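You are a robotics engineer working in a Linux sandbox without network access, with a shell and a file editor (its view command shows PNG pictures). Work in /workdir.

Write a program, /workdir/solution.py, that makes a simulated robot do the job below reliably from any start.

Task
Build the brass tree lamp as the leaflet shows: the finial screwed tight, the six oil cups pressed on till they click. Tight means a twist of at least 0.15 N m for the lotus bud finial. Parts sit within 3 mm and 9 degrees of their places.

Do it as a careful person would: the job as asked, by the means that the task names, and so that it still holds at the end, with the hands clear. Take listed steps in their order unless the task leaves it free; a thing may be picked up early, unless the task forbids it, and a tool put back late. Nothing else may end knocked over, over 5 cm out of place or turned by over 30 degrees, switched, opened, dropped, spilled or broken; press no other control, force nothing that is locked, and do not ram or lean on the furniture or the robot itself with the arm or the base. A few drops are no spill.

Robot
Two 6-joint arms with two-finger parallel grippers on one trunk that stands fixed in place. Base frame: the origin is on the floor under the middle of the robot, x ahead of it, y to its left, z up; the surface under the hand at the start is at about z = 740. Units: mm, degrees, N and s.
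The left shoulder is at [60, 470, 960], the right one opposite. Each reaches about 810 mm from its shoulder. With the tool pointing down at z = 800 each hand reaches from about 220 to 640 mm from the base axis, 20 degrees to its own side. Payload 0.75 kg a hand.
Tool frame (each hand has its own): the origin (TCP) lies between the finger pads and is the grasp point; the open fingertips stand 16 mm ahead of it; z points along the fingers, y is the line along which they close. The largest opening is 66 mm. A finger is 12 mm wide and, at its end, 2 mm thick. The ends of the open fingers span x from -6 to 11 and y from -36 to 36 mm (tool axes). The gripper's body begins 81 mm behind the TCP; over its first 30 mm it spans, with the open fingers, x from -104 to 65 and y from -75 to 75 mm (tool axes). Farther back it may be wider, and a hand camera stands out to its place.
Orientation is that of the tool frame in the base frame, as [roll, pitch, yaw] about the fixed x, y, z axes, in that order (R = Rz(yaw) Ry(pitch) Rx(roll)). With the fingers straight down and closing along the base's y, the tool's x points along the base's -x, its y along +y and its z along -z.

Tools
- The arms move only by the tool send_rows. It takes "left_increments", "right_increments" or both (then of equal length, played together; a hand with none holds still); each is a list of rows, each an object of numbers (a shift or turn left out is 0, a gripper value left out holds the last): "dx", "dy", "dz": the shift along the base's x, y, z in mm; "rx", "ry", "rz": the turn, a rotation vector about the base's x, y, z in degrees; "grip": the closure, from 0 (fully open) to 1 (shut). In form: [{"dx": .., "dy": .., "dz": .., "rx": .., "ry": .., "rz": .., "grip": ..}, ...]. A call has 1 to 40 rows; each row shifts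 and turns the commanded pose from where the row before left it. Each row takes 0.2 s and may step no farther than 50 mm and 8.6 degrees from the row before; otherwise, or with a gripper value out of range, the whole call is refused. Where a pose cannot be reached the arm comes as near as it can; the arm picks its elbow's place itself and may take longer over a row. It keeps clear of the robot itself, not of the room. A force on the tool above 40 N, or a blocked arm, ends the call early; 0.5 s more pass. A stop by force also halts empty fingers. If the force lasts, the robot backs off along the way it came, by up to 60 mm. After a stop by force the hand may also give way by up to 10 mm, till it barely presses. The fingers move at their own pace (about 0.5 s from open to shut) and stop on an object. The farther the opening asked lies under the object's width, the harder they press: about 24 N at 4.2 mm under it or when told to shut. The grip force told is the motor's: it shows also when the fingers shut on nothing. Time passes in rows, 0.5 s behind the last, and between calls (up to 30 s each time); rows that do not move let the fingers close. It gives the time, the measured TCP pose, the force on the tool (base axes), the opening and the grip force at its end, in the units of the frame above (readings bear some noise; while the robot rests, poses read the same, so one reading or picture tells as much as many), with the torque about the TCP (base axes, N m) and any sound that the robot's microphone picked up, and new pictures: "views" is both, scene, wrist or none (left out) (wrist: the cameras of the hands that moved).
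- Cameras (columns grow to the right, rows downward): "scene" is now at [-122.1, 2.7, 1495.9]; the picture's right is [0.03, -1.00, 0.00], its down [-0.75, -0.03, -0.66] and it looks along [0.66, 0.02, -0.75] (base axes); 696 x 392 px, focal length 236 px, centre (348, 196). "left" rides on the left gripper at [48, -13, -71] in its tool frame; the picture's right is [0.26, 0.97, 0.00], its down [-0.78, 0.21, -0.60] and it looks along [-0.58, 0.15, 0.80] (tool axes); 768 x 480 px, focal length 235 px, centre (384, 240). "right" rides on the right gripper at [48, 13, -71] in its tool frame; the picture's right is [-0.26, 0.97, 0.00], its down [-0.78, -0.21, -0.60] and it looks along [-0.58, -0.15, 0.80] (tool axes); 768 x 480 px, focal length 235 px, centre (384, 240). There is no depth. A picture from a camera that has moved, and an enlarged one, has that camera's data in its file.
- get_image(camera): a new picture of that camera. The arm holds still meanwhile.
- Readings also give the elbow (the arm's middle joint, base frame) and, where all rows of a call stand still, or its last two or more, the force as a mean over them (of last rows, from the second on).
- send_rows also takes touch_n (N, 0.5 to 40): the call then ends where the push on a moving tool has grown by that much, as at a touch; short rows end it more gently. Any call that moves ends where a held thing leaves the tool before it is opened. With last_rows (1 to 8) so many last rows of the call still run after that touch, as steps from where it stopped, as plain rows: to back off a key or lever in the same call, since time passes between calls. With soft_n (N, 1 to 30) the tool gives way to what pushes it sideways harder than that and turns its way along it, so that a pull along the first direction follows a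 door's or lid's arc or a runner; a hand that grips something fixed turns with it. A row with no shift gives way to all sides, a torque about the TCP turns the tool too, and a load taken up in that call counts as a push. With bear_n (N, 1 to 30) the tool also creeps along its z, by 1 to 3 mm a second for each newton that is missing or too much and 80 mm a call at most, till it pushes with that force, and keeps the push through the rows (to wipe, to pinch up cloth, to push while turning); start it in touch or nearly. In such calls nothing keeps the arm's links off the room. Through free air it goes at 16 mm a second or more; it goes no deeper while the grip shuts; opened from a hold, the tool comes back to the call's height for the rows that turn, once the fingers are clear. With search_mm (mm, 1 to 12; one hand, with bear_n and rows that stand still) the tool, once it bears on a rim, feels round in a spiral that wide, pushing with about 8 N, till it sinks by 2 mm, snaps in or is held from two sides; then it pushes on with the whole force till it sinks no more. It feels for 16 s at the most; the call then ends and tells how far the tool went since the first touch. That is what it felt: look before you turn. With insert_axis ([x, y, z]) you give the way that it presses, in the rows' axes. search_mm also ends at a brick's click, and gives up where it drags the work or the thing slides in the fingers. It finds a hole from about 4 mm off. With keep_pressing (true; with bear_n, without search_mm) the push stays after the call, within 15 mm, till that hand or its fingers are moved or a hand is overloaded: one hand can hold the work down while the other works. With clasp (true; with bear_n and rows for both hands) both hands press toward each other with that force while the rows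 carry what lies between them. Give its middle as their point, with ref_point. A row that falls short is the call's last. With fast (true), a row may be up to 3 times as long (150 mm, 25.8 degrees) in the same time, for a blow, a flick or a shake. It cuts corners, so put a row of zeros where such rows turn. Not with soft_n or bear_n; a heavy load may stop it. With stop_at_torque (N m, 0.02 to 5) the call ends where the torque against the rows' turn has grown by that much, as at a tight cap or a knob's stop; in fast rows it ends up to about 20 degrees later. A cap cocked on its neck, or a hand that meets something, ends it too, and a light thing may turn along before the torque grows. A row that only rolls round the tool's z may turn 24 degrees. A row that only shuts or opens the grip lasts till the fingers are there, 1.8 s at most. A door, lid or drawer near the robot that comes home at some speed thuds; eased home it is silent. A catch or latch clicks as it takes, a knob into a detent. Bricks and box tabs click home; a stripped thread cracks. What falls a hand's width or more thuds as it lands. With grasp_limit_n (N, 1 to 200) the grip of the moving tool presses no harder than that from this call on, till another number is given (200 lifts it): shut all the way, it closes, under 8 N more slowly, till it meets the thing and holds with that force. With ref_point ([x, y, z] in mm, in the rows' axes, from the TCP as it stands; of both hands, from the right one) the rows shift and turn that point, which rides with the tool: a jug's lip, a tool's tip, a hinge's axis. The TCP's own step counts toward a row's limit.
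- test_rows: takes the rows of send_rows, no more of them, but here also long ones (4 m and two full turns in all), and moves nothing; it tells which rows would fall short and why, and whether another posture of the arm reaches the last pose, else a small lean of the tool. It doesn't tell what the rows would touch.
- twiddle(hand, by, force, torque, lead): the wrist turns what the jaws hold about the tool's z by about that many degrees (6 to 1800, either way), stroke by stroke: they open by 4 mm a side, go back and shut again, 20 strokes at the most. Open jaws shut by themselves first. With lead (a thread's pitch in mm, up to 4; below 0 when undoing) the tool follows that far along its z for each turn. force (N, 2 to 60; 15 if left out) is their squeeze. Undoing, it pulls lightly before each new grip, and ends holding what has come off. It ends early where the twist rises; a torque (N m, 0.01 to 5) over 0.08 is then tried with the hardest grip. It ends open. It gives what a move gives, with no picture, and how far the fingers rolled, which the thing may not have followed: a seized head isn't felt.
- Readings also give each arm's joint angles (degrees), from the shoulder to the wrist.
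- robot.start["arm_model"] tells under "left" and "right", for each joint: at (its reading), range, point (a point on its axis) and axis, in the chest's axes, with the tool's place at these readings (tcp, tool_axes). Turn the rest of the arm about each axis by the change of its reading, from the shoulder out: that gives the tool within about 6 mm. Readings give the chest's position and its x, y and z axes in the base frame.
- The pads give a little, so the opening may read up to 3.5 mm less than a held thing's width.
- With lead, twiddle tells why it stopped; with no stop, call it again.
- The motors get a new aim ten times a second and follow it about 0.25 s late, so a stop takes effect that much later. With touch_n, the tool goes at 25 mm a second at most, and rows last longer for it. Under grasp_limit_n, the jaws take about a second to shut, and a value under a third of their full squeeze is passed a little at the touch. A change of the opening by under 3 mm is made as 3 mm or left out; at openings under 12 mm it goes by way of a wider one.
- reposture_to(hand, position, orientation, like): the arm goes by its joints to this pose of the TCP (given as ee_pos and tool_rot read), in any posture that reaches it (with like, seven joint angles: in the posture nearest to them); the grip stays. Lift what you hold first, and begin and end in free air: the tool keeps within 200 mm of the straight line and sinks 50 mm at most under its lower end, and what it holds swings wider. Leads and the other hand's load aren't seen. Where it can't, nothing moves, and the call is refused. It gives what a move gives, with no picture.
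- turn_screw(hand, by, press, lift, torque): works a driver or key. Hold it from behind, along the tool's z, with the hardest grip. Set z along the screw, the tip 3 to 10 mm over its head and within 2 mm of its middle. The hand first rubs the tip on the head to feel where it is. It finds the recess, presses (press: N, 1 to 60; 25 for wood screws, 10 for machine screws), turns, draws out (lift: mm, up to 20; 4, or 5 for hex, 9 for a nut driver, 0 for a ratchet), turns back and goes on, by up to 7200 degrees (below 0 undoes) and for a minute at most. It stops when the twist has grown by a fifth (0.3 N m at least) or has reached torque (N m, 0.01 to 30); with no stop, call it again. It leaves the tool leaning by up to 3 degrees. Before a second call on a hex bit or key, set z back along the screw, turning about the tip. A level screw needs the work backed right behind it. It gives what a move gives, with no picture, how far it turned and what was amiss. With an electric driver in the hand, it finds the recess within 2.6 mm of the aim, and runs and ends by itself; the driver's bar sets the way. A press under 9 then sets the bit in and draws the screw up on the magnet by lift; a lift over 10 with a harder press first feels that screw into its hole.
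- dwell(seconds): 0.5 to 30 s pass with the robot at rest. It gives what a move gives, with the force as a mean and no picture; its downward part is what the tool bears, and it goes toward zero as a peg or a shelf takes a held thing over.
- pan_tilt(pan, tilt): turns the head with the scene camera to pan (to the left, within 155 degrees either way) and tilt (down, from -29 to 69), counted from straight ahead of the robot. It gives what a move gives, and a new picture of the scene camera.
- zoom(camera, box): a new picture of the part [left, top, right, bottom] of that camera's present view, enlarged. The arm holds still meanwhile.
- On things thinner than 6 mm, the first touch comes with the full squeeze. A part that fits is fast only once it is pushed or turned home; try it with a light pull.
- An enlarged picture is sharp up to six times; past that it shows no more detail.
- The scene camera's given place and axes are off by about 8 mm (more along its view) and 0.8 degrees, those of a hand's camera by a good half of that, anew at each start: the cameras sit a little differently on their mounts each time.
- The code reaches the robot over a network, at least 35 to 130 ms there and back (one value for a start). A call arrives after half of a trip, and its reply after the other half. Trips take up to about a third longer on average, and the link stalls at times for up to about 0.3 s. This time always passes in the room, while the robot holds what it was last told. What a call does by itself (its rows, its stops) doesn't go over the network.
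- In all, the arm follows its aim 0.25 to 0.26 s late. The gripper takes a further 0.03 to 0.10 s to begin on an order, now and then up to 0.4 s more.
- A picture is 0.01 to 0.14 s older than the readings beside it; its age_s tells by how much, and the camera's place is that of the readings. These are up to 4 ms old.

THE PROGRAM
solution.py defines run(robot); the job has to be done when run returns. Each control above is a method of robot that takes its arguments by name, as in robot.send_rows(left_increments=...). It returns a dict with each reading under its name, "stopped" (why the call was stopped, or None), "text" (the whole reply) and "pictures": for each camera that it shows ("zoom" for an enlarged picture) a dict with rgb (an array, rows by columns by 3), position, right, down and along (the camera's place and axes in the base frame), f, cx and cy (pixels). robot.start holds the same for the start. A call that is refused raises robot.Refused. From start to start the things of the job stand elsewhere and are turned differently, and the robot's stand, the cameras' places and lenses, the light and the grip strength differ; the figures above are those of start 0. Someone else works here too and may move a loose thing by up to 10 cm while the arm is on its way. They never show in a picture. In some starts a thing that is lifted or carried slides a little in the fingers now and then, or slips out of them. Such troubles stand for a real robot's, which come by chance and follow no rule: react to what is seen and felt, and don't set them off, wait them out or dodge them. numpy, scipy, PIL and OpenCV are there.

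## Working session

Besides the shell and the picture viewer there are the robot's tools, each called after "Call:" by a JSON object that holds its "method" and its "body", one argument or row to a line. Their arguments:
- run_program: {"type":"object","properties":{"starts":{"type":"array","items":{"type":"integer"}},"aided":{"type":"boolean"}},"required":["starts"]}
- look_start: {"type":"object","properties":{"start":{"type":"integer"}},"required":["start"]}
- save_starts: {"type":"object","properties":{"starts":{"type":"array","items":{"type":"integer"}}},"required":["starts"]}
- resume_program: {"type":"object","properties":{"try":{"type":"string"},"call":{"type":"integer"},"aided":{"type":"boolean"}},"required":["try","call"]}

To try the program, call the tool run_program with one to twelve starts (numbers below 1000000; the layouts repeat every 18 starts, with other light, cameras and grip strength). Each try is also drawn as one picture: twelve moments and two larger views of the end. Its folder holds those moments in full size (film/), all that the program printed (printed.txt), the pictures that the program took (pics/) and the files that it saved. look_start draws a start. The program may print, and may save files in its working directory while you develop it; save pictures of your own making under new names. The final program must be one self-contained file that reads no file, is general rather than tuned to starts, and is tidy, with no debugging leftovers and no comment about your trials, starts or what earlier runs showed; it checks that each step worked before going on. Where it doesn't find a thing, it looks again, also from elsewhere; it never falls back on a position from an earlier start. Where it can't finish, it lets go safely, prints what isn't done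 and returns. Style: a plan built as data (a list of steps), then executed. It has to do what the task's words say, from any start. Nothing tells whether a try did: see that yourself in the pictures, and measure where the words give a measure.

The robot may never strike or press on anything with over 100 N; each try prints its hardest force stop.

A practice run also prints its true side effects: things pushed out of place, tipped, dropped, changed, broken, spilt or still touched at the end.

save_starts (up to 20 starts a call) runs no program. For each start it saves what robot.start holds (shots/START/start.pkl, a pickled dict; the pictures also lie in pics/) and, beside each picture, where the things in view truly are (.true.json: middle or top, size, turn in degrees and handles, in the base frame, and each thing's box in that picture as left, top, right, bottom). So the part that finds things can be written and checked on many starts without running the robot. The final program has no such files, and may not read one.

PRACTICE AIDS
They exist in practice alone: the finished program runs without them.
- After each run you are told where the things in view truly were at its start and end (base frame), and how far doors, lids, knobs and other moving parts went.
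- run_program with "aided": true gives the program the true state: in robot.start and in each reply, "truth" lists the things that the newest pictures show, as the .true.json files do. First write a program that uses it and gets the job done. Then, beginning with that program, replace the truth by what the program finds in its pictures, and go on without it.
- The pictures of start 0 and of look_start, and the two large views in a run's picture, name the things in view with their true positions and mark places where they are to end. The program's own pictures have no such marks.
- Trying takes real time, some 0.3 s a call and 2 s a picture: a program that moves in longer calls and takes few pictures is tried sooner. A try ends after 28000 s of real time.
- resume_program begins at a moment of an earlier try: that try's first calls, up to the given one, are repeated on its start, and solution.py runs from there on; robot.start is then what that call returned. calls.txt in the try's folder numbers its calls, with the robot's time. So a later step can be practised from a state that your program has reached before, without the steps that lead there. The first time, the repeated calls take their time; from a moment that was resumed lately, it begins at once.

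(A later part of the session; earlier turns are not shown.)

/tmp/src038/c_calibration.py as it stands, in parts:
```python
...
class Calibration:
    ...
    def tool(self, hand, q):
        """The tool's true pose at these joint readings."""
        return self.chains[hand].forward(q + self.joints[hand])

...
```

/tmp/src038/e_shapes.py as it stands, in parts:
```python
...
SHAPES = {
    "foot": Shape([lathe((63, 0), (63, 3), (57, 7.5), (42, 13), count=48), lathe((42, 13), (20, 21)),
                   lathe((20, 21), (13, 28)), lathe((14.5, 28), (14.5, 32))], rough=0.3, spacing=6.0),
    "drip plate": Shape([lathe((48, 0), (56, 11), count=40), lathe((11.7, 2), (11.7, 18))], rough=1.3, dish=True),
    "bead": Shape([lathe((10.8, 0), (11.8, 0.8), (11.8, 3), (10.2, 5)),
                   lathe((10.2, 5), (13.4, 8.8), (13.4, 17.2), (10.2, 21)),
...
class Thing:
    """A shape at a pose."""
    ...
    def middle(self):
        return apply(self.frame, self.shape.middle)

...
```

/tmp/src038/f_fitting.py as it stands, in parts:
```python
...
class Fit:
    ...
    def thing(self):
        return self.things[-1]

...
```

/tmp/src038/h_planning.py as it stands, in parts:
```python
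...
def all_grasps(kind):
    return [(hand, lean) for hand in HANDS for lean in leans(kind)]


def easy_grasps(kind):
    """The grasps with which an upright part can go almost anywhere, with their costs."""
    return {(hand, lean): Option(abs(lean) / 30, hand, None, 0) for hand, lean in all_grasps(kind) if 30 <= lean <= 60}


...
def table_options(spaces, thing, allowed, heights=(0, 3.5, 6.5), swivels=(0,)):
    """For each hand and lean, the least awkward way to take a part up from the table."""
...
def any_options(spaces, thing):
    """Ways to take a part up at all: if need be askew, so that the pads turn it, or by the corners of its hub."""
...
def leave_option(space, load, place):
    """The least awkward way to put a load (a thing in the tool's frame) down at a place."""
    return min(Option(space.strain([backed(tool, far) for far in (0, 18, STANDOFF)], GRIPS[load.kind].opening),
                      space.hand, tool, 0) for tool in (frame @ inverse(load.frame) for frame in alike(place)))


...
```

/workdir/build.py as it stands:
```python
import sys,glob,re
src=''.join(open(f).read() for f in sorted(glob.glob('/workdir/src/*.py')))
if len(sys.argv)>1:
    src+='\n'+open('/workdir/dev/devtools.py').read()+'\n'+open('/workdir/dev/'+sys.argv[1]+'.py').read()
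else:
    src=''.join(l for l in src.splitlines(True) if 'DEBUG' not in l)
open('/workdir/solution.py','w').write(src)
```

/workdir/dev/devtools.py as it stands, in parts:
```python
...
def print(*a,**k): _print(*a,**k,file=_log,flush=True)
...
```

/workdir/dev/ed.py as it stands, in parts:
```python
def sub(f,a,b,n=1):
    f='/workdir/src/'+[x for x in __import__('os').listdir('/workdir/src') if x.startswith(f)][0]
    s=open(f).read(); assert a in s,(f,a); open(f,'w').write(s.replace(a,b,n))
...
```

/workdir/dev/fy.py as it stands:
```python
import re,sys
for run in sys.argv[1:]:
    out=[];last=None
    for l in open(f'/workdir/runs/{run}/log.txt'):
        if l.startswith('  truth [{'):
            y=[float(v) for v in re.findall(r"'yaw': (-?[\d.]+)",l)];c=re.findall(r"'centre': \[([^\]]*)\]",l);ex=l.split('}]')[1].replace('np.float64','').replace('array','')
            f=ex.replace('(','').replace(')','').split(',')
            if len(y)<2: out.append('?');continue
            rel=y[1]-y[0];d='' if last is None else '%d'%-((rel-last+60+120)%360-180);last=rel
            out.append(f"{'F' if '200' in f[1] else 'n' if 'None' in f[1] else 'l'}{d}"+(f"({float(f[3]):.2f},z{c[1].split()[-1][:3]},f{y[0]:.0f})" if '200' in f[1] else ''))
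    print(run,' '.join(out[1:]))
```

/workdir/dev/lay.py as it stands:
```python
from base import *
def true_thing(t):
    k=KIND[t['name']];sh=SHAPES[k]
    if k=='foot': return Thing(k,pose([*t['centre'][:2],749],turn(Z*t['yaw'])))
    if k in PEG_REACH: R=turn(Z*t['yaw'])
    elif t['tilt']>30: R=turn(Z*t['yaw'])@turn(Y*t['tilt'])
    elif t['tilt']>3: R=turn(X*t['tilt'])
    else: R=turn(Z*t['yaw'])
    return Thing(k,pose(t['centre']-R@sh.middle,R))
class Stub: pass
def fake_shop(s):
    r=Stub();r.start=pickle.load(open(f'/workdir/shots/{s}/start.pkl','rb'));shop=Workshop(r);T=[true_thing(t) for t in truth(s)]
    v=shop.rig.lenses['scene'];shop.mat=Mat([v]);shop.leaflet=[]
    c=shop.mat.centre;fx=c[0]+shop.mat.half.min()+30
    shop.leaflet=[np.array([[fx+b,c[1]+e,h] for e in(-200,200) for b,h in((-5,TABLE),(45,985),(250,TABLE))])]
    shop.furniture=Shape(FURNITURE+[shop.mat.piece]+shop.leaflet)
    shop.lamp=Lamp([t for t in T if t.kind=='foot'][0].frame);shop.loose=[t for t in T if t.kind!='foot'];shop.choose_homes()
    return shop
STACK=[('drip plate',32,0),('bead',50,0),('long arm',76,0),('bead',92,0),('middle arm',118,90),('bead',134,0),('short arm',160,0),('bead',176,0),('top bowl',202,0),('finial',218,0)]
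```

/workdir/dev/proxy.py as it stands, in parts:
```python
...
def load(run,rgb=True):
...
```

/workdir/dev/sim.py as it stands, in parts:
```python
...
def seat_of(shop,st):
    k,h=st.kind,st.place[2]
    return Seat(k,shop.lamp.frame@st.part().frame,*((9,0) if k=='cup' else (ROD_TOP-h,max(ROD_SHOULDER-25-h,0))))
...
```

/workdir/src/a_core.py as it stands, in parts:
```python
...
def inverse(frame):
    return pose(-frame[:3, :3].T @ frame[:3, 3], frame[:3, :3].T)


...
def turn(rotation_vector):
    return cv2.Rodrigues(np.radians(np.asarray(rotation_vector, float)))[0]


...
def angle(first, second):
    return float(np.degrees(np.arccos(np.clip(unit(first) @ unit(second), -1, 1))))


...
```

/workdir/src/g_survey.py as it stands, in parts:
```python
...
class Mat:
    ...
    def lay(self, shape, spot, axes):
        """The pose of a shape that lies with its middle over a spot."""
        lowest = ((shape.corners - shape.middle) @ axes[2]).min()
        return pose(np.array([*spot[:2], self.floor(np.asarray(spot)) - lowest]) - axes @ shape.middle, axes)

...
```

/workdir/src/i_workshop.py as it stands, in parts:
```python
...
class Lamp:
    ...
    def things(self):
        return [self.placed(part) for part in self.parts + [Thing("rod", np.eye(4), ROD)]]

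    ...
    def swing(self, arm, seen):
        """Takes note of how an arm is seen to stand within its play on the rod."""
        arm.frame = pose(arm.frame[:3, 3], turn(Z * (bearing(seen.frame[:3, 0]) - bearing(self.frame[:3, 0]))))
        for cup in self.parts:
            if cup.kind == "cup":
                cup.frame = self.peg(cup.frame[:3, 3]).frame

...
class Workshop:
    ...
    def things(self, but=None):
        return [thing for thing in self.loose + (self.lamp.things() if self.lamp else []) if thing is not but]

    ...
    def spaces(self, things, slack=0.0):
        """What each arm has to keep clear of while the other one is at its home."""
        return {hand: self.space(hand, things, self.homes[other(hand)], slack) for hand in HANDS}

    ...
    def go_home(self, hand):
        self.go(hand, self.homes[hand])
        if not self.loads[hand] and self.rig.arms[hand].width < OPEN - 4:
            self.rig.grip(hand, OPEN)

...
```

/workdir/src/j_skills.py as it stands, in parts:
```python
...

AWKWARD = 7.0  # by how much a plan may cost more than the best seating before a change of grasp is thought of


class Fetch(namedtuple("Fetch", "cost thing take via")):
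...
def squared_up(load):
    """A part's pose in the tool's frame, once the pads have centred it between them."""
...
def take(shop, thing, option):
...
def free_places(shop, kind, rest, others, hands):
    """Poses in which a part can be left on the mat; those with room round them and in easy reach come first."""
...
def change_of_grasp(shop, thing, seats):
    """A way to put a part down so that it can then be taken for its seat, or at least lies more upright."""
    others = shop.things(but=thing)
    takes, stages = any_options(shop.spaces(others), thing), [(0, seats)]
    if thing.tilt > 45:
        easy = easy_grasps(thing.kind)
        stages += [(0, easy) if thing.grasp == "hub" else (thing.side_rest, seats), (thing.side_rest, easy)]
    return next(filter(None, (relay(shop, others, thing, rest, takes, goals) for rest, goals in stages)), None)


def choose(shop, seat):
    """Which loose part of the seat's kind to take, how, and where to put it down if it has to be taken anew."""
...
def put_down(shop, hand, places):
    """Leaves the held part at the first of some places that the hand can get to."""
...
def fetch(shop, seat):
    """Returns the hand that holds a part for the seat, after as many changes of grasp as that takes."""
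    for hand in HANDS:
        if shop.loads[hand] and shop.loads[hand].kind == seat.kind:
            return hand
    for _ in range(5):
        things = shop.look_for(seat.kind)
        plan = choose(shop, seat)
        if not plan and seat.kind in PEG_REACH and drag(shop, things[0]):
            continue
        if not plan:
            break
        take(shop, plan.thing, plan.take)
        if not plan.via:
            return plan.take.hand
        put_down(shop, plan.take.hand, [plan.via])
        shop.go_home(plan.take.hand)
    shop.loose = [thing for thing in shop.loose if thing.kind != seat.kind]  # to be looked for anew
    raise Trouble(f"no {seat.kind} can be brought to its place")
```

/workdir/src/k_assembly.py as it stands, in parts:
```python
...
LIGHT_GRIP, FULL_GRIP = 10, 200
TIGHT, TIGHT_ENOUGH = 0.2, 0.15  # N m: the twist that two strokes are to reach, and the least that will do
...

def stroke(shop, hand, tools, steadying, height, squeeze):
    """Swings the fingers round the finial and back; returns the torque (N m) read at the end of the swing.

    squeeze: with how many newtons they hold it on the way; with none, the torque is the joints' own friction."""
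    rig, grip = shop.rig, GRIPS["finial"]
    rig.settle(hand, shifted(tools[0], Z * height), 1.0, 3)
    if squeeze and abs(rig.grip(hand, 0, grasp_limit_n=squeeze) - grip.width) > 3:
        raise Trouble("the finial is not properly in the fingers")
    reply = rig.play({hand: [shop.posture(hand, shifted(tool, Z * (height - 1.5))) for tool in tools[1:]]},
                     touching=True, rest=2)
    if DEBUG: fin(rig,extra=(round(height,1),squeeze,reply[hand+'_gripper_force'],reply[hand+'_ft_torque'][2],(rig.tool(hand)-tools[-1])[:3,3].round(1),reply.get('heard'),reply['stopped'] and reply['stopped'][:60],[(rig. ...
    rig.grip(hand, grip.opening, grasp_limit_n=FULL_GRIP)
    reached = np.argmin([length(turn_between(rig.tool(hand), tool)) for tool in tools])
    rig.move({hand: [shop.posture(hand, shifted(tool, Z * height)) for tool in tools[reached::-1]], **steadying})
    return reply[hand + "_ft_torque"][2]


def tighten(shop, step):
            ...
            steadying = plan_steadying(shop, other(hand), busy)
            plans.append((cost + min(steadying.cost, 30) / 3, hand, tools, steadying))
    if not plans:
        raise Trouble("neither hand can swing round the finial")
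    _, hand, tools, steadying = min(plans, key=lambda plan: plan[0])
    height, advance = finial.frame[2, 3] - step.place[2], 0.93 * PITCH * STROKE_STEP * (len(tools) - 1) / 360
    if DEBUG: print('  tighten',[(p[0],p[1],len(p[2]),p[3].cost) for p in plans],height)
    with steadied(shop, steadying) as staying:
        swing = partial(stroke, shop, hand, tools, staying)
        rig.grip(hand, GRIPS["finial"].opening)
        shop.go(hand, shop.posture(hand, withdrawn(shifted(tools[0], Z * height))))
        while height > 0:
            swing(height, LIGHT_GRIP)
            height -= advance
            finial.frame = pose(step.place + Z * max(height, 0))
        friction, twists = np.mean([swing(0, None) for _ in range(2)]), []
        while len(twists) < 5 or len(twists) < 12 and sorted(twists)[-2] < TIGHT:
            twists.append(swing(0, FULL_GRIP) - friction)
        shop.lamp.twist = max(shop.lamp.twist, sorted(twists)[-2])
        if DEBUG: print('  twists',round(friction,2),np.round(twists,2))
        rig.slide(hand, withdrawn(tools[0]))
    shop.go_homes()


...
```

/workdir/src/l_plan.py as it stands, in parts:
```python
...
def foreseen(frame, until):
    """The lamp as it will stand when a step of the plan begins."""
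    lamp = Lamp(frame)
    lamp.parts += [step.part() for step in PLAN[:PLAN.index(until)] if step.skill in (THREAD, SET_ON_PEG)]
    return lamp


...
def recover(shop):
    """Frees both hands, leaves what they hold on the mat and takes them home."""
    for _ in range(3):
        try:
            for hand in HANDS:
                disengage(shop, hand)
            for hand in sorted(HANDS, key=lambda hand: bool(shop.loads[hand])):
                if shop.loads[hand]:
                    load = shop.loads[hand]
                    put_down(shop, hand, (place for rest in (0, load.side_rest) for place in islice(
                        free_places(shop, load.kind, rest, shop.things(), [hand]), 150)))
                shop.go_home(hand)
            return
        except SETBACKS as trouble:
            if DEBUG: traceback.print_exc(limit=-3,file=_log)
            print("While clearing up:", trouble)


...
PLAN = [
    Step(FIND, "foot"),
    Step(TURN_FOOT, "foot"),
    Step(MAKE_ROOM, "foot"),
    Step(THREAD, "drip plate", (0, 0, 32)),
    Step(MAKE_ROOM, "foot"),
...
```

```bash
cd /workdir; grep "twists" runs/03[6-9]*/log.txt | cut -c6-150; python3 dev/fy.py 039_start45 039_start50 039_start42 2>&1 | cut -c1-220 | head -60; cat src/d_rig.py | sed -n 1,218p
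```

```text
037_start30/log.txt:  twists 0.05 [0.26 0.32]
037_start32/log.txt:  twists 0.04 [0.2  0.2  0.38 0.28]
037_start33/log.txt:  twists 0.03 [0.25 0.16 0.19 0.19 0.2 ]
037_start41/log.txt:  twists 0.06 [0.3  0.22]
037_start53/log.txt:    twists.append(stroke(shop, hand, tools, 0, FULL_GRIP) - friction)
037_start53/log.txt:  twists 0.08 [0.16 0.08 0.24 0.21]
038_start38/log.txt:  twists 0.08 [0.12 0.12 0.18 0.26 0.28]
038_start40/log.txt:  twists 0.04 [0.11 0.15 0.22 0.22]
038_start44/log.txt:  twists 0.04 [0.13 0.28 0.33]
038_start49/log.txt:  twists 0.04 [0.16 0.16 0.18 0.2  0.16 0.23]
038_start54/log.txt:  twists 0.03 [0.11 0.25 0.22]
038_start55/log.txt:  twists 0.05 [0.19 0.18 0.3  0.13 0.18 0.26]
038_start64/log.txt:  twists 0.06 [0.22 0.18 0.2  0.2 ]
038_start71/log.txt:  twists 0.07 [0.23 0.24]
038_start906/log.txt:  twists 0.06 [0.2  0.2  0.14 0.14 0.26 0.14 0.22]
039_start42/log.txt:  twists 0.06 [0.12 0.23 0.23 0.15 0.18]
039_start43/log.txt:  twists 0.05 [0.27 0.16 0.04 0.28 0.25]
039_start45/log.txt:    twists.append(swing(0, FULL_GRIP) - friction)
039_start45/log.txt:  twists 0.02 [0.16 0.26 0.15 0.26 0.26]
039_start47/log.txt:  twists 0.04 [0.26 0.16 0.32 0.03 0.26]
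039_start48/log.txt:  twists 0.06 [0.08 0.18 0.14 0.14 0.2  0.2  0.26]
039_start50/log.txt:  twists 0.05 [ 0.2   0.14  0.25  0.19 -0.14]
039_start51/log.txt:  twists 0.05 [0.21 0.21 0.18 0.21 0.16]
039_start52/log.txt:  twists 0.04 [0.12 0.31 0.25 0.18 0.18]
039_start45 l-72 l93 l96 l98 l97 l100 l100 l92 l91 l89 l90 l87 l38 n0 n0 F50(0.20,z990,f79) F20(0.28,z990,f78) F1(0.06,z993,f76) F1(0.05,z993,f76) F1(0.04,z993,f75) F0(0.06,z993,f75) F1(0.22,z990,f76) F0(0.10,z993,f75) F
039_start50 l-59 l92 l91 l89 l89 l91 l90 l90 l89 l91 l89 l90 l55 n0 n0 F71(0.25,z990,f-89) F6(0.19,z990,f-91) F2(0.30,z991,f-93) F8(0.24,z991,f-94) F1(-0.09,z992,f-95)
039_start42 l-71 l91 l90 l90 l91 l89 l90 l90 l90 l89 l91 l89 l77 n0 n0 F21(0.18,z990,f-90) F6(0.28,z990,f-90) F1(0.28,z990,f-90) F0(0.20,z990,f-90) F1(0.24,z990,f-90)


# ---------------------------------------------------------------- moving and looking

ROW_KEYS = ("dx", "dy", "dz", "rx", "ry", "rz")
SAG = np.array([0.0, 0.15, 0.3, 0.7, 0.6, 0.0])  # degrees for each N m of weight on a joint
FRICTION = np.array([0.13, 0.25, 0.05, 0.06, 0.18, 0.15])  # degrees that a joint trails its command
FRICTION_BY_LOAD = np.array([0.0, 0.103, 0.095, 0.15, 0.2, 0.0])
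LIFT_SPEED = ((8.5, 10.0), (7.0, 1.2))  # at these loads (N m) the shoulder lifts by so many degrees a row
OPEN, LINK_RADIUS = 66.0, 42.0
PAD = np.array([3.0, 0.0, 7.0])  # the middle between the finger pads, in the tool's frame


def along_path(path, marks):
    """Joint angles at fractional indices of a path."""
    return np.column_stack([np.interp(marks, np.arange(len(path)), joint) for joint in np.transpose(path)])


class Arm:
    """One arm's readings, and the commands that make up for its sag and friction."""

    def __init__(self, hand, start):
        self.hand, self.chain = hand, Chain(hand, start)
        self.read(start)
        self.command = self.q - self.sag_and_friction(self.q)[0]

    def read(self, reply):
        axes = Rotation.from_euler("xyz", reply[self.hand + "_tool_rot"], degrees=True).as_matrix()
        told = np.delete(reply[self.hand + "_joint angles"], 2) * self.chain.signs
        self.q = self.chain.refined(told, pose(reply[self.hand + "_ee_pos"], axes))
        self.width = reply[self.hand + "_gripper_width"]

    def torques(self, q, push=0.0):
        """The load on each joint (N m), while the tool pushes down by so many newtons."""
        elbow, wrist, tool = self.chain.links(q)
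        shoulder, across = self.chain.shoulder, heading(q[0] + 90)
        masses = ((1, 0.8, shoulder + 0.7 * (elbow - shoulder)), (2, 0.73, elbow + 0.62 * (wrist - elbow)),
                  (4, 0.97, apply(tool, [-15, 0, -117])), (5, -push / 9.81, apply(tool, PAD)))
        along = unit(wrist - elbow)
        joints = ((Z, shoulder), (across, shoulder), (across, elbow), (along, wrist),
                  (turn(along * q[3]) @ across, wrist), (tool[:3, 2], wrist))
        return np.array([sum(np.cross(place - point, -Z * mass * 0.00981) @ axis
                             for last, mass, place in masses if last >= joint)
                         for joint, (axis, point) in enumerate(joints)])

    def sag_and_friction(self, q, push=0.0):
        """How far the joints give under their load, and how far they trail their commands."""
        load = self.torques(q, push)
        return SAG * load, FRICTION + FRICTION_BY_LOAD * np.abs(load)

    def commands(self, path, push):
        """Commands that bring the readings along a path of joint angles."""
        sag, band = self.sag_and_friction(self.q)
        here, play = self.q, np.clip(self.command - self.q + sag, -band, band)
        for q in path:
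            sag, band = self.sag_and_friction(q, push)
            here, play = q, np.clip(play + (q - here) * 12, -band, band)
            yield q - sag + play

    def rows(self, commands):
        aims = [self.chain.forward(q) for q in [self.command] + commands]
        return [dict(zip(ROW_KEYS, np.concatenate([b[:3, 3] - a[:3, 3], turn_between(a, b)]).tolist()))
                for a, b in zip(aims, aims[1:])]

    def learn(self, before):
        """Of the miss that friction can't explain after a move in free air, a part is there to stay."""
        sag, band = self.sag_and_friction(self.q)
        lead = self.command - self.q + sag
        share = np.interp(np.abs(self.q - before).max(), [2, 15], [0.55, 0.9])
        self.command = self.command - share * (lead - np.clip(lead, -band, band))


class Rig:
    """The robot, with poses and pictures put right by the calibration."""

    def __init__(self, robot):
        self.robot, self.heard = robot, ""
        self.arms = {hand: Arm(hand, robot.start) for hand in HANDS}
        self.calibration = Calibration({hand: arm.chain for hand, arm in self.arms.items()})
        self.gains = {camera: white_balance([picture["rgb"]])
                      for camera, picture in robot.start["pictures"].items()}
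        self.lenses = {camera: self.view(camera, picture)
                       for camera, picture in robot.start["pictures"].items()}
        self.mounts = {hand: inverse(arm.chain.forward(arm.q)) @ self.lenses[hand].given
                       for hand, arm in self.arms.items()}

    def call(self, control, **arguments):
        try:
            reply = getattr(self.robot, control)(**arguments)
        except self.robot.Refused as refusal:
            raise Trouble(f"the robot refuses: {refusal}") from refusal
        self.heard += str(reply.get("heard", ""))
        if "left_ee_pos" in reply:
            for arm in self.arms.values():
                arm.read(reply)
        return reply

    def joints(self, hand):
        return self.arms[hand].q + self.calibration.joints[hand]

    def tool(self, hand):
        return self.arms[hand].chain.forward(self.joints(hand))

    def mount(self, hand):
        """The hand camera's pose in the tool's frame."""
        return self.mounts[hand] @ nudge(self.calibration.mounts[hand])

    def view(self, camera, picture):
        q = self.arms[camera].q if camera in HANDS else None
        view = self.calibration.correct(View(camera, picture, self.gains[camera], q))
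        view.robot = [body for hand in HANDS for body in self.bodies(hand)]
        return view

    def bodies(self, hand, q=None):
        """The gripper and the links of an arm, as they stand or at given joint angles."""
        arm = self.arms[hand]
        elbow, wrist, tool = arm.chain.links(self.joints(hand) if q is None else q)
        links = Shape([tube(arm.chain.shoulder, elbow, LINK_RADIUS), tube(elbow, wrist, LINK_RADIUS)], spacing=20.0)
        return [Thing("gripper", tool, gripper(hand, round(arm.width))), Thing("links", np.eye(4), links)]

    def look(self, camera):
        return self.view(camera, self.call("get_image", camera=camera)["pictures"][camera])

    def turn_head(self, pan, tilt):
        self.lenses["scene"] = self.view("scene", self.call("pan_tilt", pan=pan, tilt=tilt)["pictures"]["scene"])

    def lens(self, camera):
        """A view from where the camera is now, to aim with; its picture is an old one."""
        lens = self.lenses[camera]
        lens.robot = [body for hand in HANDS for body in self.bodies(hand)]
        if camera in HANDS:
            lens.frame = self.tool(camera) @ self.mount(camera)
            return lens
        return self.calibration.correct(lens)

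    def zoom(self, camera, points, margin):
        """An enlarged picture of these points and a margin round them; None where they are out of sight."""
        lens = self.lens(camera)
        depth, pixels = lens.depth(points).min(), lens.project(points)
        low, high = pixels.min(axis=0), pixels.max(axis=0)
        if depth < 20 or not lens.inside((low + high) / 2, 5):
            return None
        share = np.clip(((high - low + 2 * margin * lens.focal / depth) / lens.size).max(), 1 / 6, 0.99)
        corner = np.clip((low + high - share * lens.size) / 2, 0, (1 - share) * lens.size)
        box = np.concatenate([corner, corner + share * lens.size]).tolist()
        return self.view(camera, self.call("zoom", camera=camera, box=box)["pictures"]["zoom"])

    def play(self, paths, rest=1, touching=False, push=0.0, **options):
        """Takes the arms along paths of true joint angles, a row for each; returns the last reply."""
        count, commands = max(map(len, paths.values())) + rest, {}
        before = {hand: self.arms[hand].q for hand in paths}
        for hand, path in paths.items():
            path = np.array(list(path) + [path[-1]] * (count - len(path))) - self.calibration.joints[hand]
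            commands[hand] = np.array([self.arms[hand].command] + list(self.arms[hand].commands(path, push)))
        longest = np.max([[max(length([row[key] for key in ROW_KEYS[:3]]) / 45,
                               length([row[key] for key in ROW_KEYS[3:]]) / 7.8)
                           for row in self.arms[hand].rows(list(commands[hand][1:]))] for hand in paths], axis=0)
        marks = np.concatenate([row + np.arange(1, int(size) + 2) / (int(size) + 1) for row, size in enumerate(longest)])
        for first in range(0, len(marks), 40):
            batch = {hand: list(along_path(commands[hand], marks[first:first + 40])) for hand in paths}
            reply = self.call("send_rows", **options,
                              **{hand + "_increments": self.arms[hand].rows(batch[hand]) for hand in paths})
            for hand in paths:
                self.arms[hand].command = self.arms[hand].q if reply["stopped"] else batch[hand][-1]
            if reply["stopped"]:
                return reply
        for hand in paths if rest and not touching and not push else ():
            self.arms[hand].learn(before[hand])
        return reply

    def sweep(self, hand, corners, pace=1.0):
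        """Rows along straight lines in joint space, starting and ending gently."""
        corners = np.array([self.joints(hand)] + list(corners))
        fine = np.concatenate([np.linspace(a, b, 20, endpoint=False) for a, b in zip(corners, corners[1:])]
                              + [corners[-1:]])
        arm = self.arms[hand]
        tools = [arm.chain.forward(q) for q in fine]
        lifts = -np.diff(fine[:, 1]) / np.interp([arm.torques(q)[1] for q in fine[1:]], *LIFT_SPEED)
        rows = np.cumsum([1e-9] + [max(length(b[:3, 3] - a[:3, 3]) / 30, length(turn_between(a, b)) / 6.0, lift, 1e-9)
                                   for a, b, lift in zip(tools, tools[1:], lifts)]) / pace
        steps = np.ones(int(rows[-1]) + 2)
        steps[[0, -1]] = 0.5
        marks = np.cumsum(steps) / steps.sum() * rows[-1]
        return along_path(fine, np.interp(marks, rows, np.arange(len(fine))))

    def line(self, hand, goal, step=12.0):
        """Rows along the straight line to a tool pose."""
        start, q, path = self.tool(hand), self.joints(hand), []
        count = max(length(goal[:3, 3] - start[:3, 3]) / step, length(turn_between(start, goal)) / 5)
        for tool in between(start, goal, int(count) + 1):
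            q = self.arms[hand].chain.nearest(tool, q)
            path.append(q)
        return path

    def move(self, paths, **options):
        reply = self.play(paths, **options)
        if reply["stopped"]:
            raise Trouble(reply["stopped"])

    def slide(self, hand, goal, step=12.0, **options):
        """Goes straight to a tool pose; returns by how much the tool is off it."""
        self.move({hand: self.line(hand, goal, step)}, **options)
        if DEBUG: print('     slide',(self.tool(hand)-goal)[:3,3].round(1),turn_between(goal,self.tool(hand)).round(1),options,self.heard[-20:])
        return self.tool(hand)[:3, 3] - goal[:3, 3]

    def settle(self, hand, goal, within=1.0, tries=5):
        """Goes straight to a tool pose, and corrects until the readings are there."""
        for _ in range(tries):
            miss = self.slide(hand, goal, 8.0, rest=2)
            if length(miss * [1, 1, 0.5]) < within and length(turn_between(self.tool(hand), goal)) < 0.4 + within:
                break

    def grip(self, hand, width, **options):
        """Opens or shuts the fingers to a width; returns the opening that they come to."""
        rows = [{"grip": float(np.clip(1 - width / OPEN, 0, 1))}, {"dx": 0.0}]
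        if self.call("send_rows", **{hand + "_increments": rows}, **options)["stopped"]:
            self.arms[hand].command = self.arms[hand].q
        return self.arms[hand].width
```

```bash
cd /workdir; cp -r src /tmp/src040; cat dev/ed.py; cat src/f_fitting.py | sed -n 150,254p; cat src/g_survey.py
```

```text
def sub(f,a,b,n=1):
    f='/workdir/src/'+[x for x in __import__('os').listdir('/workdir/src') if x.startswith(f)][0]
    s=open(f).read(); assert a in s,(f,a); open(f,'w').write(s.replace(a,b,n))
def between(f,a,b,new):
    import os
    f='/workdir/src/'+[x for x in os.listdir('/workdir/src') if x.startswith(f)][0];s=open(f).read();i=s.index(a);j=s.index(b,i) if b else len(s);open(f,'w').write(s[:i]+new+s[j:])
    def edges(self, part, index, reach):
        thing, view = self.things[part], self.views[index]
        shift = self.values[self.posed + 2 * index:self.posed + 2 * index + 2]
        points, normals, sights = outline(thing, view, self.sights[part, index], self.least)
        if len(points) >= 5:
            self.sought[part] += len(points)
            offset, seen = edge_offsets(view, points + view.frame[:3, :2] @ shift, normals, sights == BACKED,
                                        reach + 1.5 * thing.shape.rough)
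            slope = self.slopes(part, index, points[seen], normals[seen])
            grain = 0.3 + thing.shape.rough + 0.4 * view.depth(thing.middle) / view.focal + 0.2 * (sights == BACKED)
            yield slope, offset[seen] + slope @ self.values, grain[seen], np.full(len(slope), part)

    @property
    def thing(self):
        return self.things[-1]

    @property
    def support(self):
        """The share of the last thing's outline that the pictures bear out."""
        return self.found[-1] / (self.sought[-1] + 15)


def brass_areas(thing, view, sights):
    """Areas (square mm) in a view: of a thing's visible silhouette, of brass in it, of brass just round it."""
    scale = view.focal / view.depth(thing.middle)
    pixels = view.project(thing.corners())
    low = np.clip(pixels.min(axis=0) - 6 * scale, 0, view.size - 1).astype(int)
    high = np.clip(pixels.max(axis=0) + 6 * scale, low + 1, view.size).astype(int)
    window = np.s_[low[1]:high[1], low[0]:high[0]]
    body, brass, clear = cover(view, [thing])[window], view.brass[window] / 255, sights[window] == CLEAR
    away = cv2.distanceTransform(1 - body, cv2.DIST_L2, 3) / scale
    return np.array([(body * clear).sum(), (body * clear * brass).sum(),
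                     (((away > 1) & (away < 5)) * clear * brass).sum()]) / scale ** 2


def best_turn(frame, points, views, others):
    """By how much some points, given in a frame, have to turn about its z to stand out as brass."""
    turns = np.arange(-90.0, 90.0, 2.0)
    places, scores = np.array([apply(spun(frame, by), points) for by in turns]), 0
    for view in views:
        contrast = view.brass - smooth(view.brass, 10 * view.focal / view.depth(frame[:3, 3]))
        scores += view.sample(contrast * (1 - cover(view, others + view.robot)), view.project(places)).mean(axis=1)
    return turns[np.argmax(scores)]


# ---------------------------------------------------------------- the steel rod

ACROSS_STEP = 0.1
ACROSS = np.arange(-160, 161) * ACROSS_STEP
SHIFTS = np.arange(-35, 36) * ACROSS_STEP  # how far off its believed place the rod is sought


def rod_edges(view, axis, others):
    """How strong the edges that run along the rod are, at each distance across it; None where it is hidden."""
    across = unit(np.cross(Z, axis[0] - view.eye))
    pixels = view.project(axis[:, None] + across * ACROSS[:, None])
    hidden = cover(view, others + view.robot, view.depth(axis).max())
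    middle = pixels[:, 80:-80]
    good = view.inside(middle, 2).all(axis=1) & ~view.sample(hidden, middle).any(axis=1) & (view.depth(axis) > 30)
    if good.sum() < 16:
        return None
    colours = np.log(view.sample(view.rgb, pixels[good]).astype(np.float32) + 20)
    blur = max(0.12, 0.5 * view.depth(axis[good]).mean() / view.focal) / ACROSS_STEP
    steps = np.gradient(cv2.GaussianBlur(colours, (0, 0), blur, sigmaY=4), axis=1)
    strength = np.sqrt(np.abs(steps).sum(axis=-1)).mean(axis=0)
    return strength / np.median(strength) - 1, across, axis[good].mean(axis=0)


def rod_score(strength, eye, across, point, yaws):
    """How well edges fit the square rod's corners, for each yaw and each shift across."""
    angles = np.radians(yaws[:, None] + [45, 135, 225, 315])
    corners = 2 ** 0.5 * ROD_HALF * np.dstack([np.cos(angles), np.sin(angles)])
    sight = (point - eye)[:2]
    depths = 1 + corners @ sight / (sight @ sight)
    places = corners @ across[:2] / depths
    left, right = places.min(axis=1), places.max(axis=1)
    front = places[np.arange(len(yaws)), depths.argmin(axis=1)]
    first, last, middle = (np.interp(place[:, None] + SHIFTS, ACROSS, strength)
                           for place in (left, right, front))
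    apart = np.clip(np.minimum(front - left, right - front), 0, 1)[:, None]
    return 2 * np.sqrt(np.maximum(first, 0) * np.maximum(last, 0)) + 0.4 * apart * middle


def bareness(frame, low, high, views):
    """How plainly the rod's edges show between two heights: about 1 under a part, and 3 or more where bare."""
    axis = apply(frame, Z * np.linspace(low, high, 24)[:, None])
    edges = {view: rod_edges(view, axis, []) for view in views if high < ROD_SHOULDER}
    scores = [rod_score(found[0], view.eye, *found[1:], np.array([bearing(frame[:3, 0])]))[0, np.abs(SHIFTS) <= 2].max()
              for view, found in edges.items() if found]
    return np.mean(scores) if scores else 1.0


def sight_rod(frame, bare_from, views, others, yaws):
    """The rod's yaw, and for each view that shows it a point of its axis and where that is seen."""
    axis = apply(frame, Z * np.arange(bare_from + 3, ROD_SHOULDER - 3, 0.8)[:, None])
    edges = {view: rod_edges(view, axis, others) for view in views if len(axis)}
    edges = {view: found for view, found in edges.items() if found}
    scores = {view: rod_score(strength, view.eye, across, point, yaws)
              for view, (strength, across, point) in edges.items()}
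    if not scores:
        return None, {}
    best = sum(score.max(axis=1) for score in scores.values()).argmax()
    if DEBUG: print('rod',[(v.camera,yaws[s.max(1).argmax()].round(1),s[best].max().round(1),SHIFTS[s[best].argmax()].round(1)) for v,s in scores.items()])
    return yaws[best], {view: (point, point + across * SHIFTS[scores[view][best].argmax()])
                        for view, (_, across, point) in edges.items() if scores[view][best].max() > 2.5}


# ---------------------------------------------------------------- finding the parts on the table

SURVEY_STEP, SURVEY_HEIGHT, UNSEEN = 2.0, 758.0, -0.15
TABLE_RIM = 66.0  # how much of the table lies before the mat


class Mat:
    def __init__(self, scene_views):
        box = mat_box(top_view(scene_views, table_points(2.0, MAT), 8))
        corners = TABLE_AREA[0] + 2.0 * cv2.boxPoints(box)[:, ::-1].astype(float)
        self.centre, sides = corners.mean(axis=0), corners[[1, 3]] - corners[0]
        self.axes, self.half = unit(sides), np.linalg.norm(sides, axis=1) / 2 + 3
        outline = self.centre + (self.half * [[1, 1], [1, -1], [-1, -1], [-1, 1]]) @ self.axes
        self.piece = np.array([[x, y, z] for x, y in outline for z in (TABLE - 50, MAT)])

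    def inset(self, points):
        """How far inside the mat's edge points lie."""
        return (self.half - np.abs((points[..., :2] - self.centre) @ self.axes.T)).min(axis=-1)

    def floor(self, points):
        return np.where(self.inset(points) > 0, MAT, TABLE)

    def lay(self, shape, spot, axes):
        """The pose of a shape that lies with its middle over a spot."""
        lowest = ((shape.corners - shape.middle) @ axes[2]).min()
        return pose(np.array([*spot[:2], self.floor(np.asarray(spot)) - lowest]) - axes @ shape.middle, axes)

    def gap(self, thing):
        """How far a thing's lowest point is above what it lies on."""
        corners = thing.corners()
        return (corners[:, 2] - self.floor(corners)).min()

    def straddled_by(self, thing):
        insets = self.inset(thing.corners())
        return insets.min() < 4 and insets.max() > -4


def find_leaflet(scene_views, mat):
    """A wedge round the leaflet, which stands behind the mat and leans away from the robot."""
    points = table_points(2.0, TABLE)
    colours = top_view(scene_views, points, 8)
    red, blue = tints(colours)
    white = (np.abs(red) < 0.14) & (blue > -0.3) & (colours[..., 1] > 0.9 * np.median(colours[mat.inset(points) > 0, 1]))
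    white &= (points[..., 0] > mat.centre[0]) & (mat.inset(points) < 0) & (np.abs(points[..., 1] - mat.centre[1]) < 330)
    white = cv2.morphologyEx(np.uint8(white), cv2.MORPH_OPEN, np.ones((4, 4)))
    columns = np.flatnonzero(white.sum(axis=0) > 8)
    if len(columns) < 40:
        return []
    x, y, _ = points[white.argmax(axis=0)[columns], columns].T
    slope = np.median((x[30:] - x[:-30]) / (y[30:] - y[:-30]))
    front = np.median(x - slope * y)
    ends = y[np.abs(x - slope * y - front) < 6][[0, -1]] + [-15, 15]
    return [np.array([[front + slope * end + back, end, height]
                      for end in ends for back, height in ((-5, TABLE), (45, 985), (250, TABLE))])]


def ways_to_lie(kind):
    """For each way that a part can lie, the axes at each yaw that looks different."""
    for rest in SHAPES[kind].rests:
        if kind in PEG_REACH:
            yaws = np.arange(0, 180, 400 / SHAPES[kind].radius)
        elif 0 < rest < 170:
            yaws = np.arange(0, 180 if kind == "bead" else 360, 24)
        else:
            yaws = np.arange(0, 72, 12) if kind == "top bowl" else [0]
        yield [tipped(kind, yaw, rest) for yaw in yaws]


def flattened(things, view, origin):
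    """The outlines of things as cells (column, row) of a top view."""
    return [((view.hit(pixels, SURVEY_HEIGHT)[:, :2] - origin) / SURVEY_STEP + 0.5)[:, ::-1]
            for thing in things for _, pixels in hulls(thing, view) if view.rays(pixels)[:, 2].max() < -0.1]


def shadow(things, view, margin):
    """The cells of a top view that things cover."""
    cells = np.zeros(((TABLE_AREA[1] - TABLE_AREA[0]) / SURVEY_STEP).astype(int), np.uint8)
    return grown(fill(cells, flattened(things, view, TABLE_AREA[0])), margin)


def brass_from_above(spotters, mat, ignored):
    """A top view from 1 for brass to -1 for none, and about 0 where there is no telling."""
    points = table_points(SURVEY_STEP, SURVEY_HEIGHT)
    colours = top_view(spotters, points, 3 * SURVEY_STEP)
    brass = cv2.morphologyEx(brassiness(colours), cv2.MORPH_CLOSE, np.ones((3, 3)))
    unseen = (colours.sum(axis=-1) == 0) | shadow(spotters[0].robot + list(ignored), spotters[0], 1)
    off_table = points[..., 0] < mat.centre[0] - mat.half.min() - TABLE_RIM
    return np.where(unseen | off_table, UNSEEN, 2 * brass - 1).astype(np.float32)


def best_match(thing, view, evidence, origin):
    """Slides a thing over a top view: its best score, and where its middle is then."""
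    flats = flattened([thing], view, origin)
    low, high = np.floor(np.concatenate(flats).min(axis=0)), np.ceil(np.concatenate(flats).max(axis=0))
    stamp = fill(np.zeros((high - low + 1)[::-1].astype(int), np.uint8), [flat - low for flat in flats])
    if np.any(np.array(stamp.shape) > evidence.shape):
        return -np.inf, thing.middle
    _, score, _, cell = cv2.minMaxLoc(cv2.matchTemplate(evidence, stamp.astype(np.float32), cv2.TM_CCORR))
    return score, thing.middle + [*((cell - low)[::-1] * SURVEY_STEP), 0]


def rest_fit(thing, views, others, mat):
    """Fits a part that lies on the table, where at the mat's edge it may lean; returns it with its merit."""
    on_edge = mat.straddled_by(thing)
    tilt = 15 if on_edge else 4 if thing.tilt > 20 else 0.3
    fit = Fit([(thing, doubt([5, 5, 6 if on_edge else 1.2], [tilt, tilt, 20]))], views, others,
              (8, 6, 4, 3, 2, 1.2) if on_edge else (6, 4, 2, 1.2))
    seen, brass, beside = sum((brass_areas(fit.thing, views[index], sights)
                               for (_, index), sights in fit.sights.items()), np.zeros(3))
    fit.merit = fit.support ** 0.5 * max(2.5 * brass - 1.5 * seen - beside, 0)
    if abs(mat.gap(fit.thing)) > (6 if on_edge else 4):
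        fit.merit *= 0.6
    if (fit.thing.tilt > 35) != (thing.kind == "finial"):
        fit.merit *= 0.92 if fit.thing.tilt < 150 else 0.8
    return fit


def sharpest(views, point, count):
    """The views that show a place on the table best."""
    clear = [view for view in views if view.depth(point) > 25 and view.inside(view.project(point), 10)
             and angle(view.eye - point, Z) < 70 and not view.hides(point)]
    return sorted(clear, key=lambda view: length(point - view.eye) / view.focal)[:count]


def identify(spot, view, evidence, origin, views, others, kinds, mat):
    """The fit of the kind of part, and way to lie, that explains a patch of brass best."""
    guesses = []
    for kind in kinds:
        shape = SHAPES[kind]
        for turns in ways_to_lie(kind):
            matches = sorted(((*best_match(Thing(kind, mat.lay(shape, spot, axes)), view, evidence, origin), axes)
                              for axes in turns), key=lambda match: -match[0])
            guesses += [(score, Thing(kind, mat.lay(shape, middle, axes))) for score, middle, axes in matches[:2]]
    least = max(0.6 * max(score for score, _ in guesses), 40)
    fits = [rest_fit(thing, views, others, mat) for score, thing in guesses if score > least]
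    if DEBUG>1: print('   ',[(f.thing.kind,round(f.thing.tilt),round(f.support,2),round(f.merit)) for f in sorted(fits,key=lambda f:-f.merit)[:5]])
    return max(fits, key=lambda fit: fit.merit, default=None)


def survey(spotters, helpers, known, wanted, mat, blind=()):
    """Finds wanted parts (a Counter of kinds) as brass that the known things don't explain, clear ones first.

    The spotters are pictures from one place; the helpers, from other places, serve to tell parts apart."""
    view, evidence = spotters[0], brass_from_above(spotters, mat, blind)
    found, tried, known, standards = [], np.zeros(evidence.shape, bool), list(known), [0.5, 0.3]
    while standards and (kinds := list(wanted - Counter(thing.kind for thing in found))):
        evidence[shadow(known, view, 1)] = UNSEEN
        solid = cv2.morphologyEx(np.uint8((evidence > 0) & ~tried), cv2.MORPH_OPEN, np.ones((3, 3)))
        count, labels, stats, centres = cv2.connectedComponentsWithStats(solid)
        if count < 2 or stats[1:, cv2.CC_STAT_AREA].max() < 60:
            tried[:], standards = False, standards[1:]
            continue
        label = 1 + stats[1:, cv2.CC_STAT_AREA].argmax()
        left, top, wide, high, _ = stats[label]
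        row, column = max(top - 70, 0), max(left - 70, 0)
        window = np.s_[row:top + high + 70, column:left + wide + 70]
        spot = np.append(TABLE_AREA[0] + centres[label, ::-1] * SURVEY_STEP, SURVEY_HEIGHT)
        views = sorted(spotters, key=lambda view: np.abs(view.project(spot) / view.size - 0.5).max())[:1]
        fit = identify(spot, view, np.where(grown(labels[window] == label, 3), evidence[window],
                                            np.minimum(evidence[window], 0.4)),
                       TABLE_AREA[0] + np.array([row, column]) * SURVEY_STEP,
                       views + sharpest(helpers, spot, 3), known, kinds, mat)
        if DEBUG: print(stats[label,4],fit and (fit.thing.kind,fit.thing.middle.round(),round(fit.thing.tilt),round(fit.support,2),fit.sought))
        if fit and fit.support > standards[0] and fit.merit > 0 \
                and shadow([fit.thing], view, 1)[labels == label].sum() > 30:
            found.append(fit.thing)
            known += [fit.thing] + [Thing("rod", fit.thing.frame, ROD)] * (fit.thing.kind == "foot")
        else:
            tried |= labels == label
    return found
```

```bash
cd /workdir/dev; export OMP_NUM_THREADS=1; python3 - <<'E'
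from ed import *
sub('j','AWKWARD = 7.0  # by how much a plan may cost more than the best seating before a change of grasp is thought of\n',
'AWKWARD = 7.0  # by how much a plan may cost more than the best seating before a change of grasp is thought of\nUPSIDE_DOWN, TOPPLING = 160, 105  # tilts of a cup: beyond which it stands on its rim; from which it falls on its side\n')
sub('j','''    if thing.tilt > 45:
        easy = easy_grasps(thing.kind)
        stages +=''','''    easy = easy_grasps(thing.kind)
    if thing.tilt > UPSIDE_DOWN:
        stages = [(TOPPLING, easy)]
    elif thing.tilt > 45:
        stages +=''')
sub('j','''        put_down(shop, plan.take.hand, [plan.via])
        shop.go_home(plan.take.hand)
    shop.loose =''','''        put_down(shop, plan.take.hand, [plan.via])
        shop.go_home(plan.take.hand)
        if plan.thing.tilt > UPSIDE_DOWN:
            shop.loose.pop()  # it has fallen on its side, and is to be looked for anew
    shop.loose =''')
sub('l','for rest in (0, load.side_rest) for place','for rest in load.shape.rests for place')
sub('k','''def stroke(shop, hand, tools, steadying, height, squeeze):''','''def stroke(shop, hand, steadying, tools, height, squeeze):''')
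sub('k','''swing = partial(stroke, shop, hand, tools, staying)''','''swing = partial(stroke, shop, hand, staying)''')
sub('k','''            swing(height, LIGHT_GRIP)''','''            swing(tools, height, LIGHT_GRIP)''')
sub('k','''        friction, twists = np.mean([swing(0, None) for _ in range(2)]), []
        while len(twists) < 5 or len(twists) < 12 and sorted(twists)[-2] < TIGHT:
            twists.append(swing(0, FULL_GRIP) - friction)
''','''        tools = tools[(len(tools) - 7) // 2:][:7]  # short strokes: fingers that slip round the finial rock the lamp
        friction, twists = np.mean([swing(tools, 0, None) for _ in range(2)]), []
        while len(twists) < 5 or len(twists) < 14 and sorted(twists)[-2] < TIGHT:
            twists.append(swing(tools, 0, FULL_GRIP) - friction)
''')
E
cat > t51.py <<'E'
from sim import *
import glob
def get2(shop,st):
    k=st.kind;seat=seat_of(shop,st);o=''
    for i in range(5):
        f=choose(shop,seat)
        if not f: return o+'FAIL'
        shop.loose.remove(f.thing);o+=f"{f.take.hand[0]}{angle(-f.take.tool[:3,2],f.thing.frame[:3,2]):.0f}"+('^' if f.take.above else '')+'(%.0f)'%f.cost
        if f.via is None: return o
        v=f.via
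        if f.thing.tilt>160: v=Thing(k,shop.mat.lay(v.shape,v.middle,v.frame[:3,:3]@turn(Y*-35)))
        shop.loose.append(v);o+='>'
    return o+'FAIL'
for f in sorted(glob.glob('/tmp/mc_0_*slip.pkl'))[int(sys.argv[1])::2]:
    s,i,fr,loose,(k,f0)=pickle.load(open(f,'rb'))
    if k!='cup': continue
    shop=fake_shop(int(s));shop.lamp=foreseen(fr,PLAN[i]);shop.loose=[Thing(a,b) if a!='cup' else Thing('x',b,SHAPES['cup']) for a,b in loose];t=Thing(k,f0);shop.loose.append(t)
    o=any_options(shop.spaces(shop.things(but=t)),t)
    print(f[10:],t.middle.round(),{k[0][0]+str(k[1]):(round(v.cost),v.above) for k,v in o.items()},get2(shop,PLAN[i]),flush=True)
E
cd ..; python3 build.py exp7; cd dev; (python3 t51.py 0 > /tmp/a0 2>&1 & python3 t51.py 1 > /tmp/a1 2>&1; wait); cat /tmp/a0 /tmp/a1
```

```text
0_15_slip.pkl [ 242. -115.  754.] {'r140': (6, 6.5)} FAIL
0_21_slip.pkl [ 340. -283.  754.] {'r140': (6, 6.5)} FAIL
11_17_slip.pkl [ 297. -254.  763.] {'r130': (8, 6.5), 'r140': (6, 6.5)} FAIL
12_15_slip.pkl [ 330. -413.  763.] {'r130': (8, 6.5), 'r140': (6, 6.5)} FAIL
13_19_slip.pkl [ 355. -229.  763.] {'r130': (8, 6.5), 'r140': (6, 6.5)} FAIL
15_19_slip.pkl [ 535. -320.  763.] {'r130': (8, 6.5), 'r140': (6, 6.5)} FAIL
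16_19_slip.pkl [ 588. -270.  763.] {'r130': (8, 6.5), 'r140': (6, 6.5)} FAIL
1_15_slip.pkl [ 582. -330.  763.] {'r130': (8, 6.5), 'r140': (6, 6.5)} FAIL
3_19_slip.pkl [343. 214. 763.] {'l140': (6, 6.5)} FAIL
4_17_slip.pkl [259.  88. 754.] {'l140': (6, 6.5)} FAIL
4_23_slip.pkl [ 639. -246.  754.] {'r140': (6, 6.5)} FAIL
5_23_slip.pkl [ 439. -416.  754.] {'r140': (6, 6.5)} FAIL
7_15_slip.pkl [ 296. -119.  763.] {'l140': (8, 6.5), 'r140': (6, 6.5)} FAIL
8_19_slip.pkl [ 411. -207.  763.] {'r130': (8, 6.5), 'r140': (6, 6.5)} FAIL
9_15_slip.pkl [ 333. -436.  763.] {'r130': (8, 6.5), 'r140': (6, 6.5)} FAIL
0_19_slip.pkl [ 316. -199.  763.] {'r130': (8, 6.5), 'r140': (6, 6.5)} FAIL
10_19_slip.pkl [ 481. -387.  763.] {'r130': (8, 6.5), 'r140': (6, 6.5)} FAIL
11_19_slip.pkl [ 476. -398.  754.] {'r140': (6, 6.5)} FAIL
12_21_slip.pkl [ 332. -380.  763.] {'r130': (8, 6.5), 'r140': (6, 6.5)} FAIL
15_15_slip.pkl [ 411. -434.  754.] {'r140': (6, 6.5)} FAIL
15_23_slip.pkl [ 460. -329.  763.] {'r130': (8, 6.5), 'r140': (6, 6.5)} FAIL
16_15_slip.pkl [ 488. -271.  763.] {'r130': (8, 6.5), 'r140': (6, 6.5)} FAIL
16_23_slip.pkl [ 675. -283.  754.] {'r140': (6, 6.5)} FAIL
2_17_slip.pkl [ 342. -181.  763.] {'r130': (8, 6.5), 'r140': (6, 6.5)} FAIL
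3_15_slip.pkl [363. 227. 763.] {'l140': (6, 6.5)} FAIL
3_21_slip.pkl [ 318. -213.  763.] {'r140': (6, 6.5)} FAIL
4_19_slip.pkl [256.  45. 754.] {'l140': (6, 6.5), 'r140': (6, 6.5)} FAIL
5_15_slip.pkl [ 457. -448.  754.] {'r140': (6, 6.5)} FAIL
6_19_slip.pkl [317.  89. 763.] {'l140': (6, 6.5), 'r140': (6, 6.5)} FAIL
8_15_slip.pkl [ 312. -441.  754.] {'r140': (6, 6.5)} FAIL
8_21_slip.pkl [ 468. -357.  763.] {'r130': (8, 6.5), 'r140': (6, 6.5)} FAIL
9_19_slip.pkl [ 314. -292.  763.] {'r140': (6, 6.5)} FAIL
```

```bash
cd /workdir/dev; export OMP_NUM_THREADS=1; cat > t52.py <<'E'
from sim import *
f='/tmp/mc_0_8_19_slip.pkl'
s,i,fr,loose,(k,f0)=pickle.load(open(f,'rb'))
shop=fake_shop(int(s));shop.lamp=foreseen(fr,PLAN[i]);shop.loose=[Thing(a,b) for a,b in loose];t=Thing(k,f0)
sp=shop.spaces(shop.things());o=any_options(sp,t)
for rest in (70,90,105,115,122):
  n=Counter()
  for place in islice(free_places(shop,'cup',rest,shop.things(),['right']),60):
    for key in o:
      load=squared_up(Thing('cup',inverse(o[key].tool)@t.frame))
      n[key]+=leave_option(sp[key[0]],load,place).cost<np.inf
    for key in table_options(sp,place,all_grasps('cup')[19:],[0]): n['get',key[1]]+=1
  print(rest,dict(n))
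tool=o['right',140].tool;print(tool.round(2),t.frame.round(2))
E
python3 t52.py; grep -n "def tool_axes" -A8 ../src/a_core.py
```

```text
70 {('right', 130): 0, ('right', 140): 0, ('get', -40): 34, ('get', -30): 31, ('get', 30): 23, ('get', 40): 29, ('get', 50): 34, ('get', 60): 47, ('get', 70): 52, ('get', 80): 55, ('get', 90): 53, ('get', 100): 41, ('get', 110): 36, ('get', 120): 27, ('get', 130): 19, ('get', -20): 23, ('get', -10): 13, ('get', 20): 2}
90 {('right', 130): 0, ('right', 140): np.int64(23), ('get', 50): 24, ('get', 60): 31, ('get', 70): 38, ('get', 80): 49, ('get', 90): 54, ('get', 100): 55, ('get', 110): 51, ('get', 120): 37, ('get', 130): 35, ('get', 140): 26, ('get', -40): 23, ('get', -30): 12, ('get', 40): 2}
105 {('right', 130): 0, ('right', 140): np.int64(31), ('get', 70): 25, ('get', 80): 33, ('get', 90): 40, ('get', 100): 51, ('get', 110): 55, ('get', 120): 54, ('get', 130): 45, ('get', 140): 37, ('get', 60): 20}
115 {('right', 130): np.int64(33), ('right', 140): np.int64(36), ('get', 70): 20, ('get', 80): 27, ('get', 90): 33, ('get', 100): 41, ('get', 110): 52, ('get', 120): 54, ('get', 130): 53, ('get', 140): 43}
122 {('right', 130): np.int64(34), ('right', 140): np.int64(46), ('get', 80): 22, ('get', 90): 29, ('get', 100): 34, ('get', 110): 43, ('get', 120): 54, ('get', 130): 54, ('get', 140): 52, ('get', 70): 1}
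[[  -0.69    0.44   -0.58  417.1 ]
 [   0.34    0.9     0.28 -210.29]
 [   0.64    0.     -0.77  763.13]
 [   0.      0.      0.      1.  ]] [[   0.76   -0.66   -0.    410.99]
 [  -0.66   -0.76    0.   -207.32]
 [  -0.      0.     -1.    776.2 ]
 [   0.      0.      0.      1.  ]]
96:def tool_axes(azimuth, lean):
97-    """Fingers that lean from straight down toward the azimuth, with the hand camera beneath."""
98-    return turn(Z * azimuth) @ turn(-Y * lean) @ np.diag([-1.0, 1.0, -1.0])
99-
100-
101-# ---------------------------------------------------------------- kinematics
102-
103-UPPER_ARM, FOREARM, HAND = np.array([60.0, 0.0, 300.0]), 300.0, 199.75
104-WRIST_TO_TOOL = np.array([[0, 0, 1.0], [0, 1, 0], [-1, 0, 0]])
```

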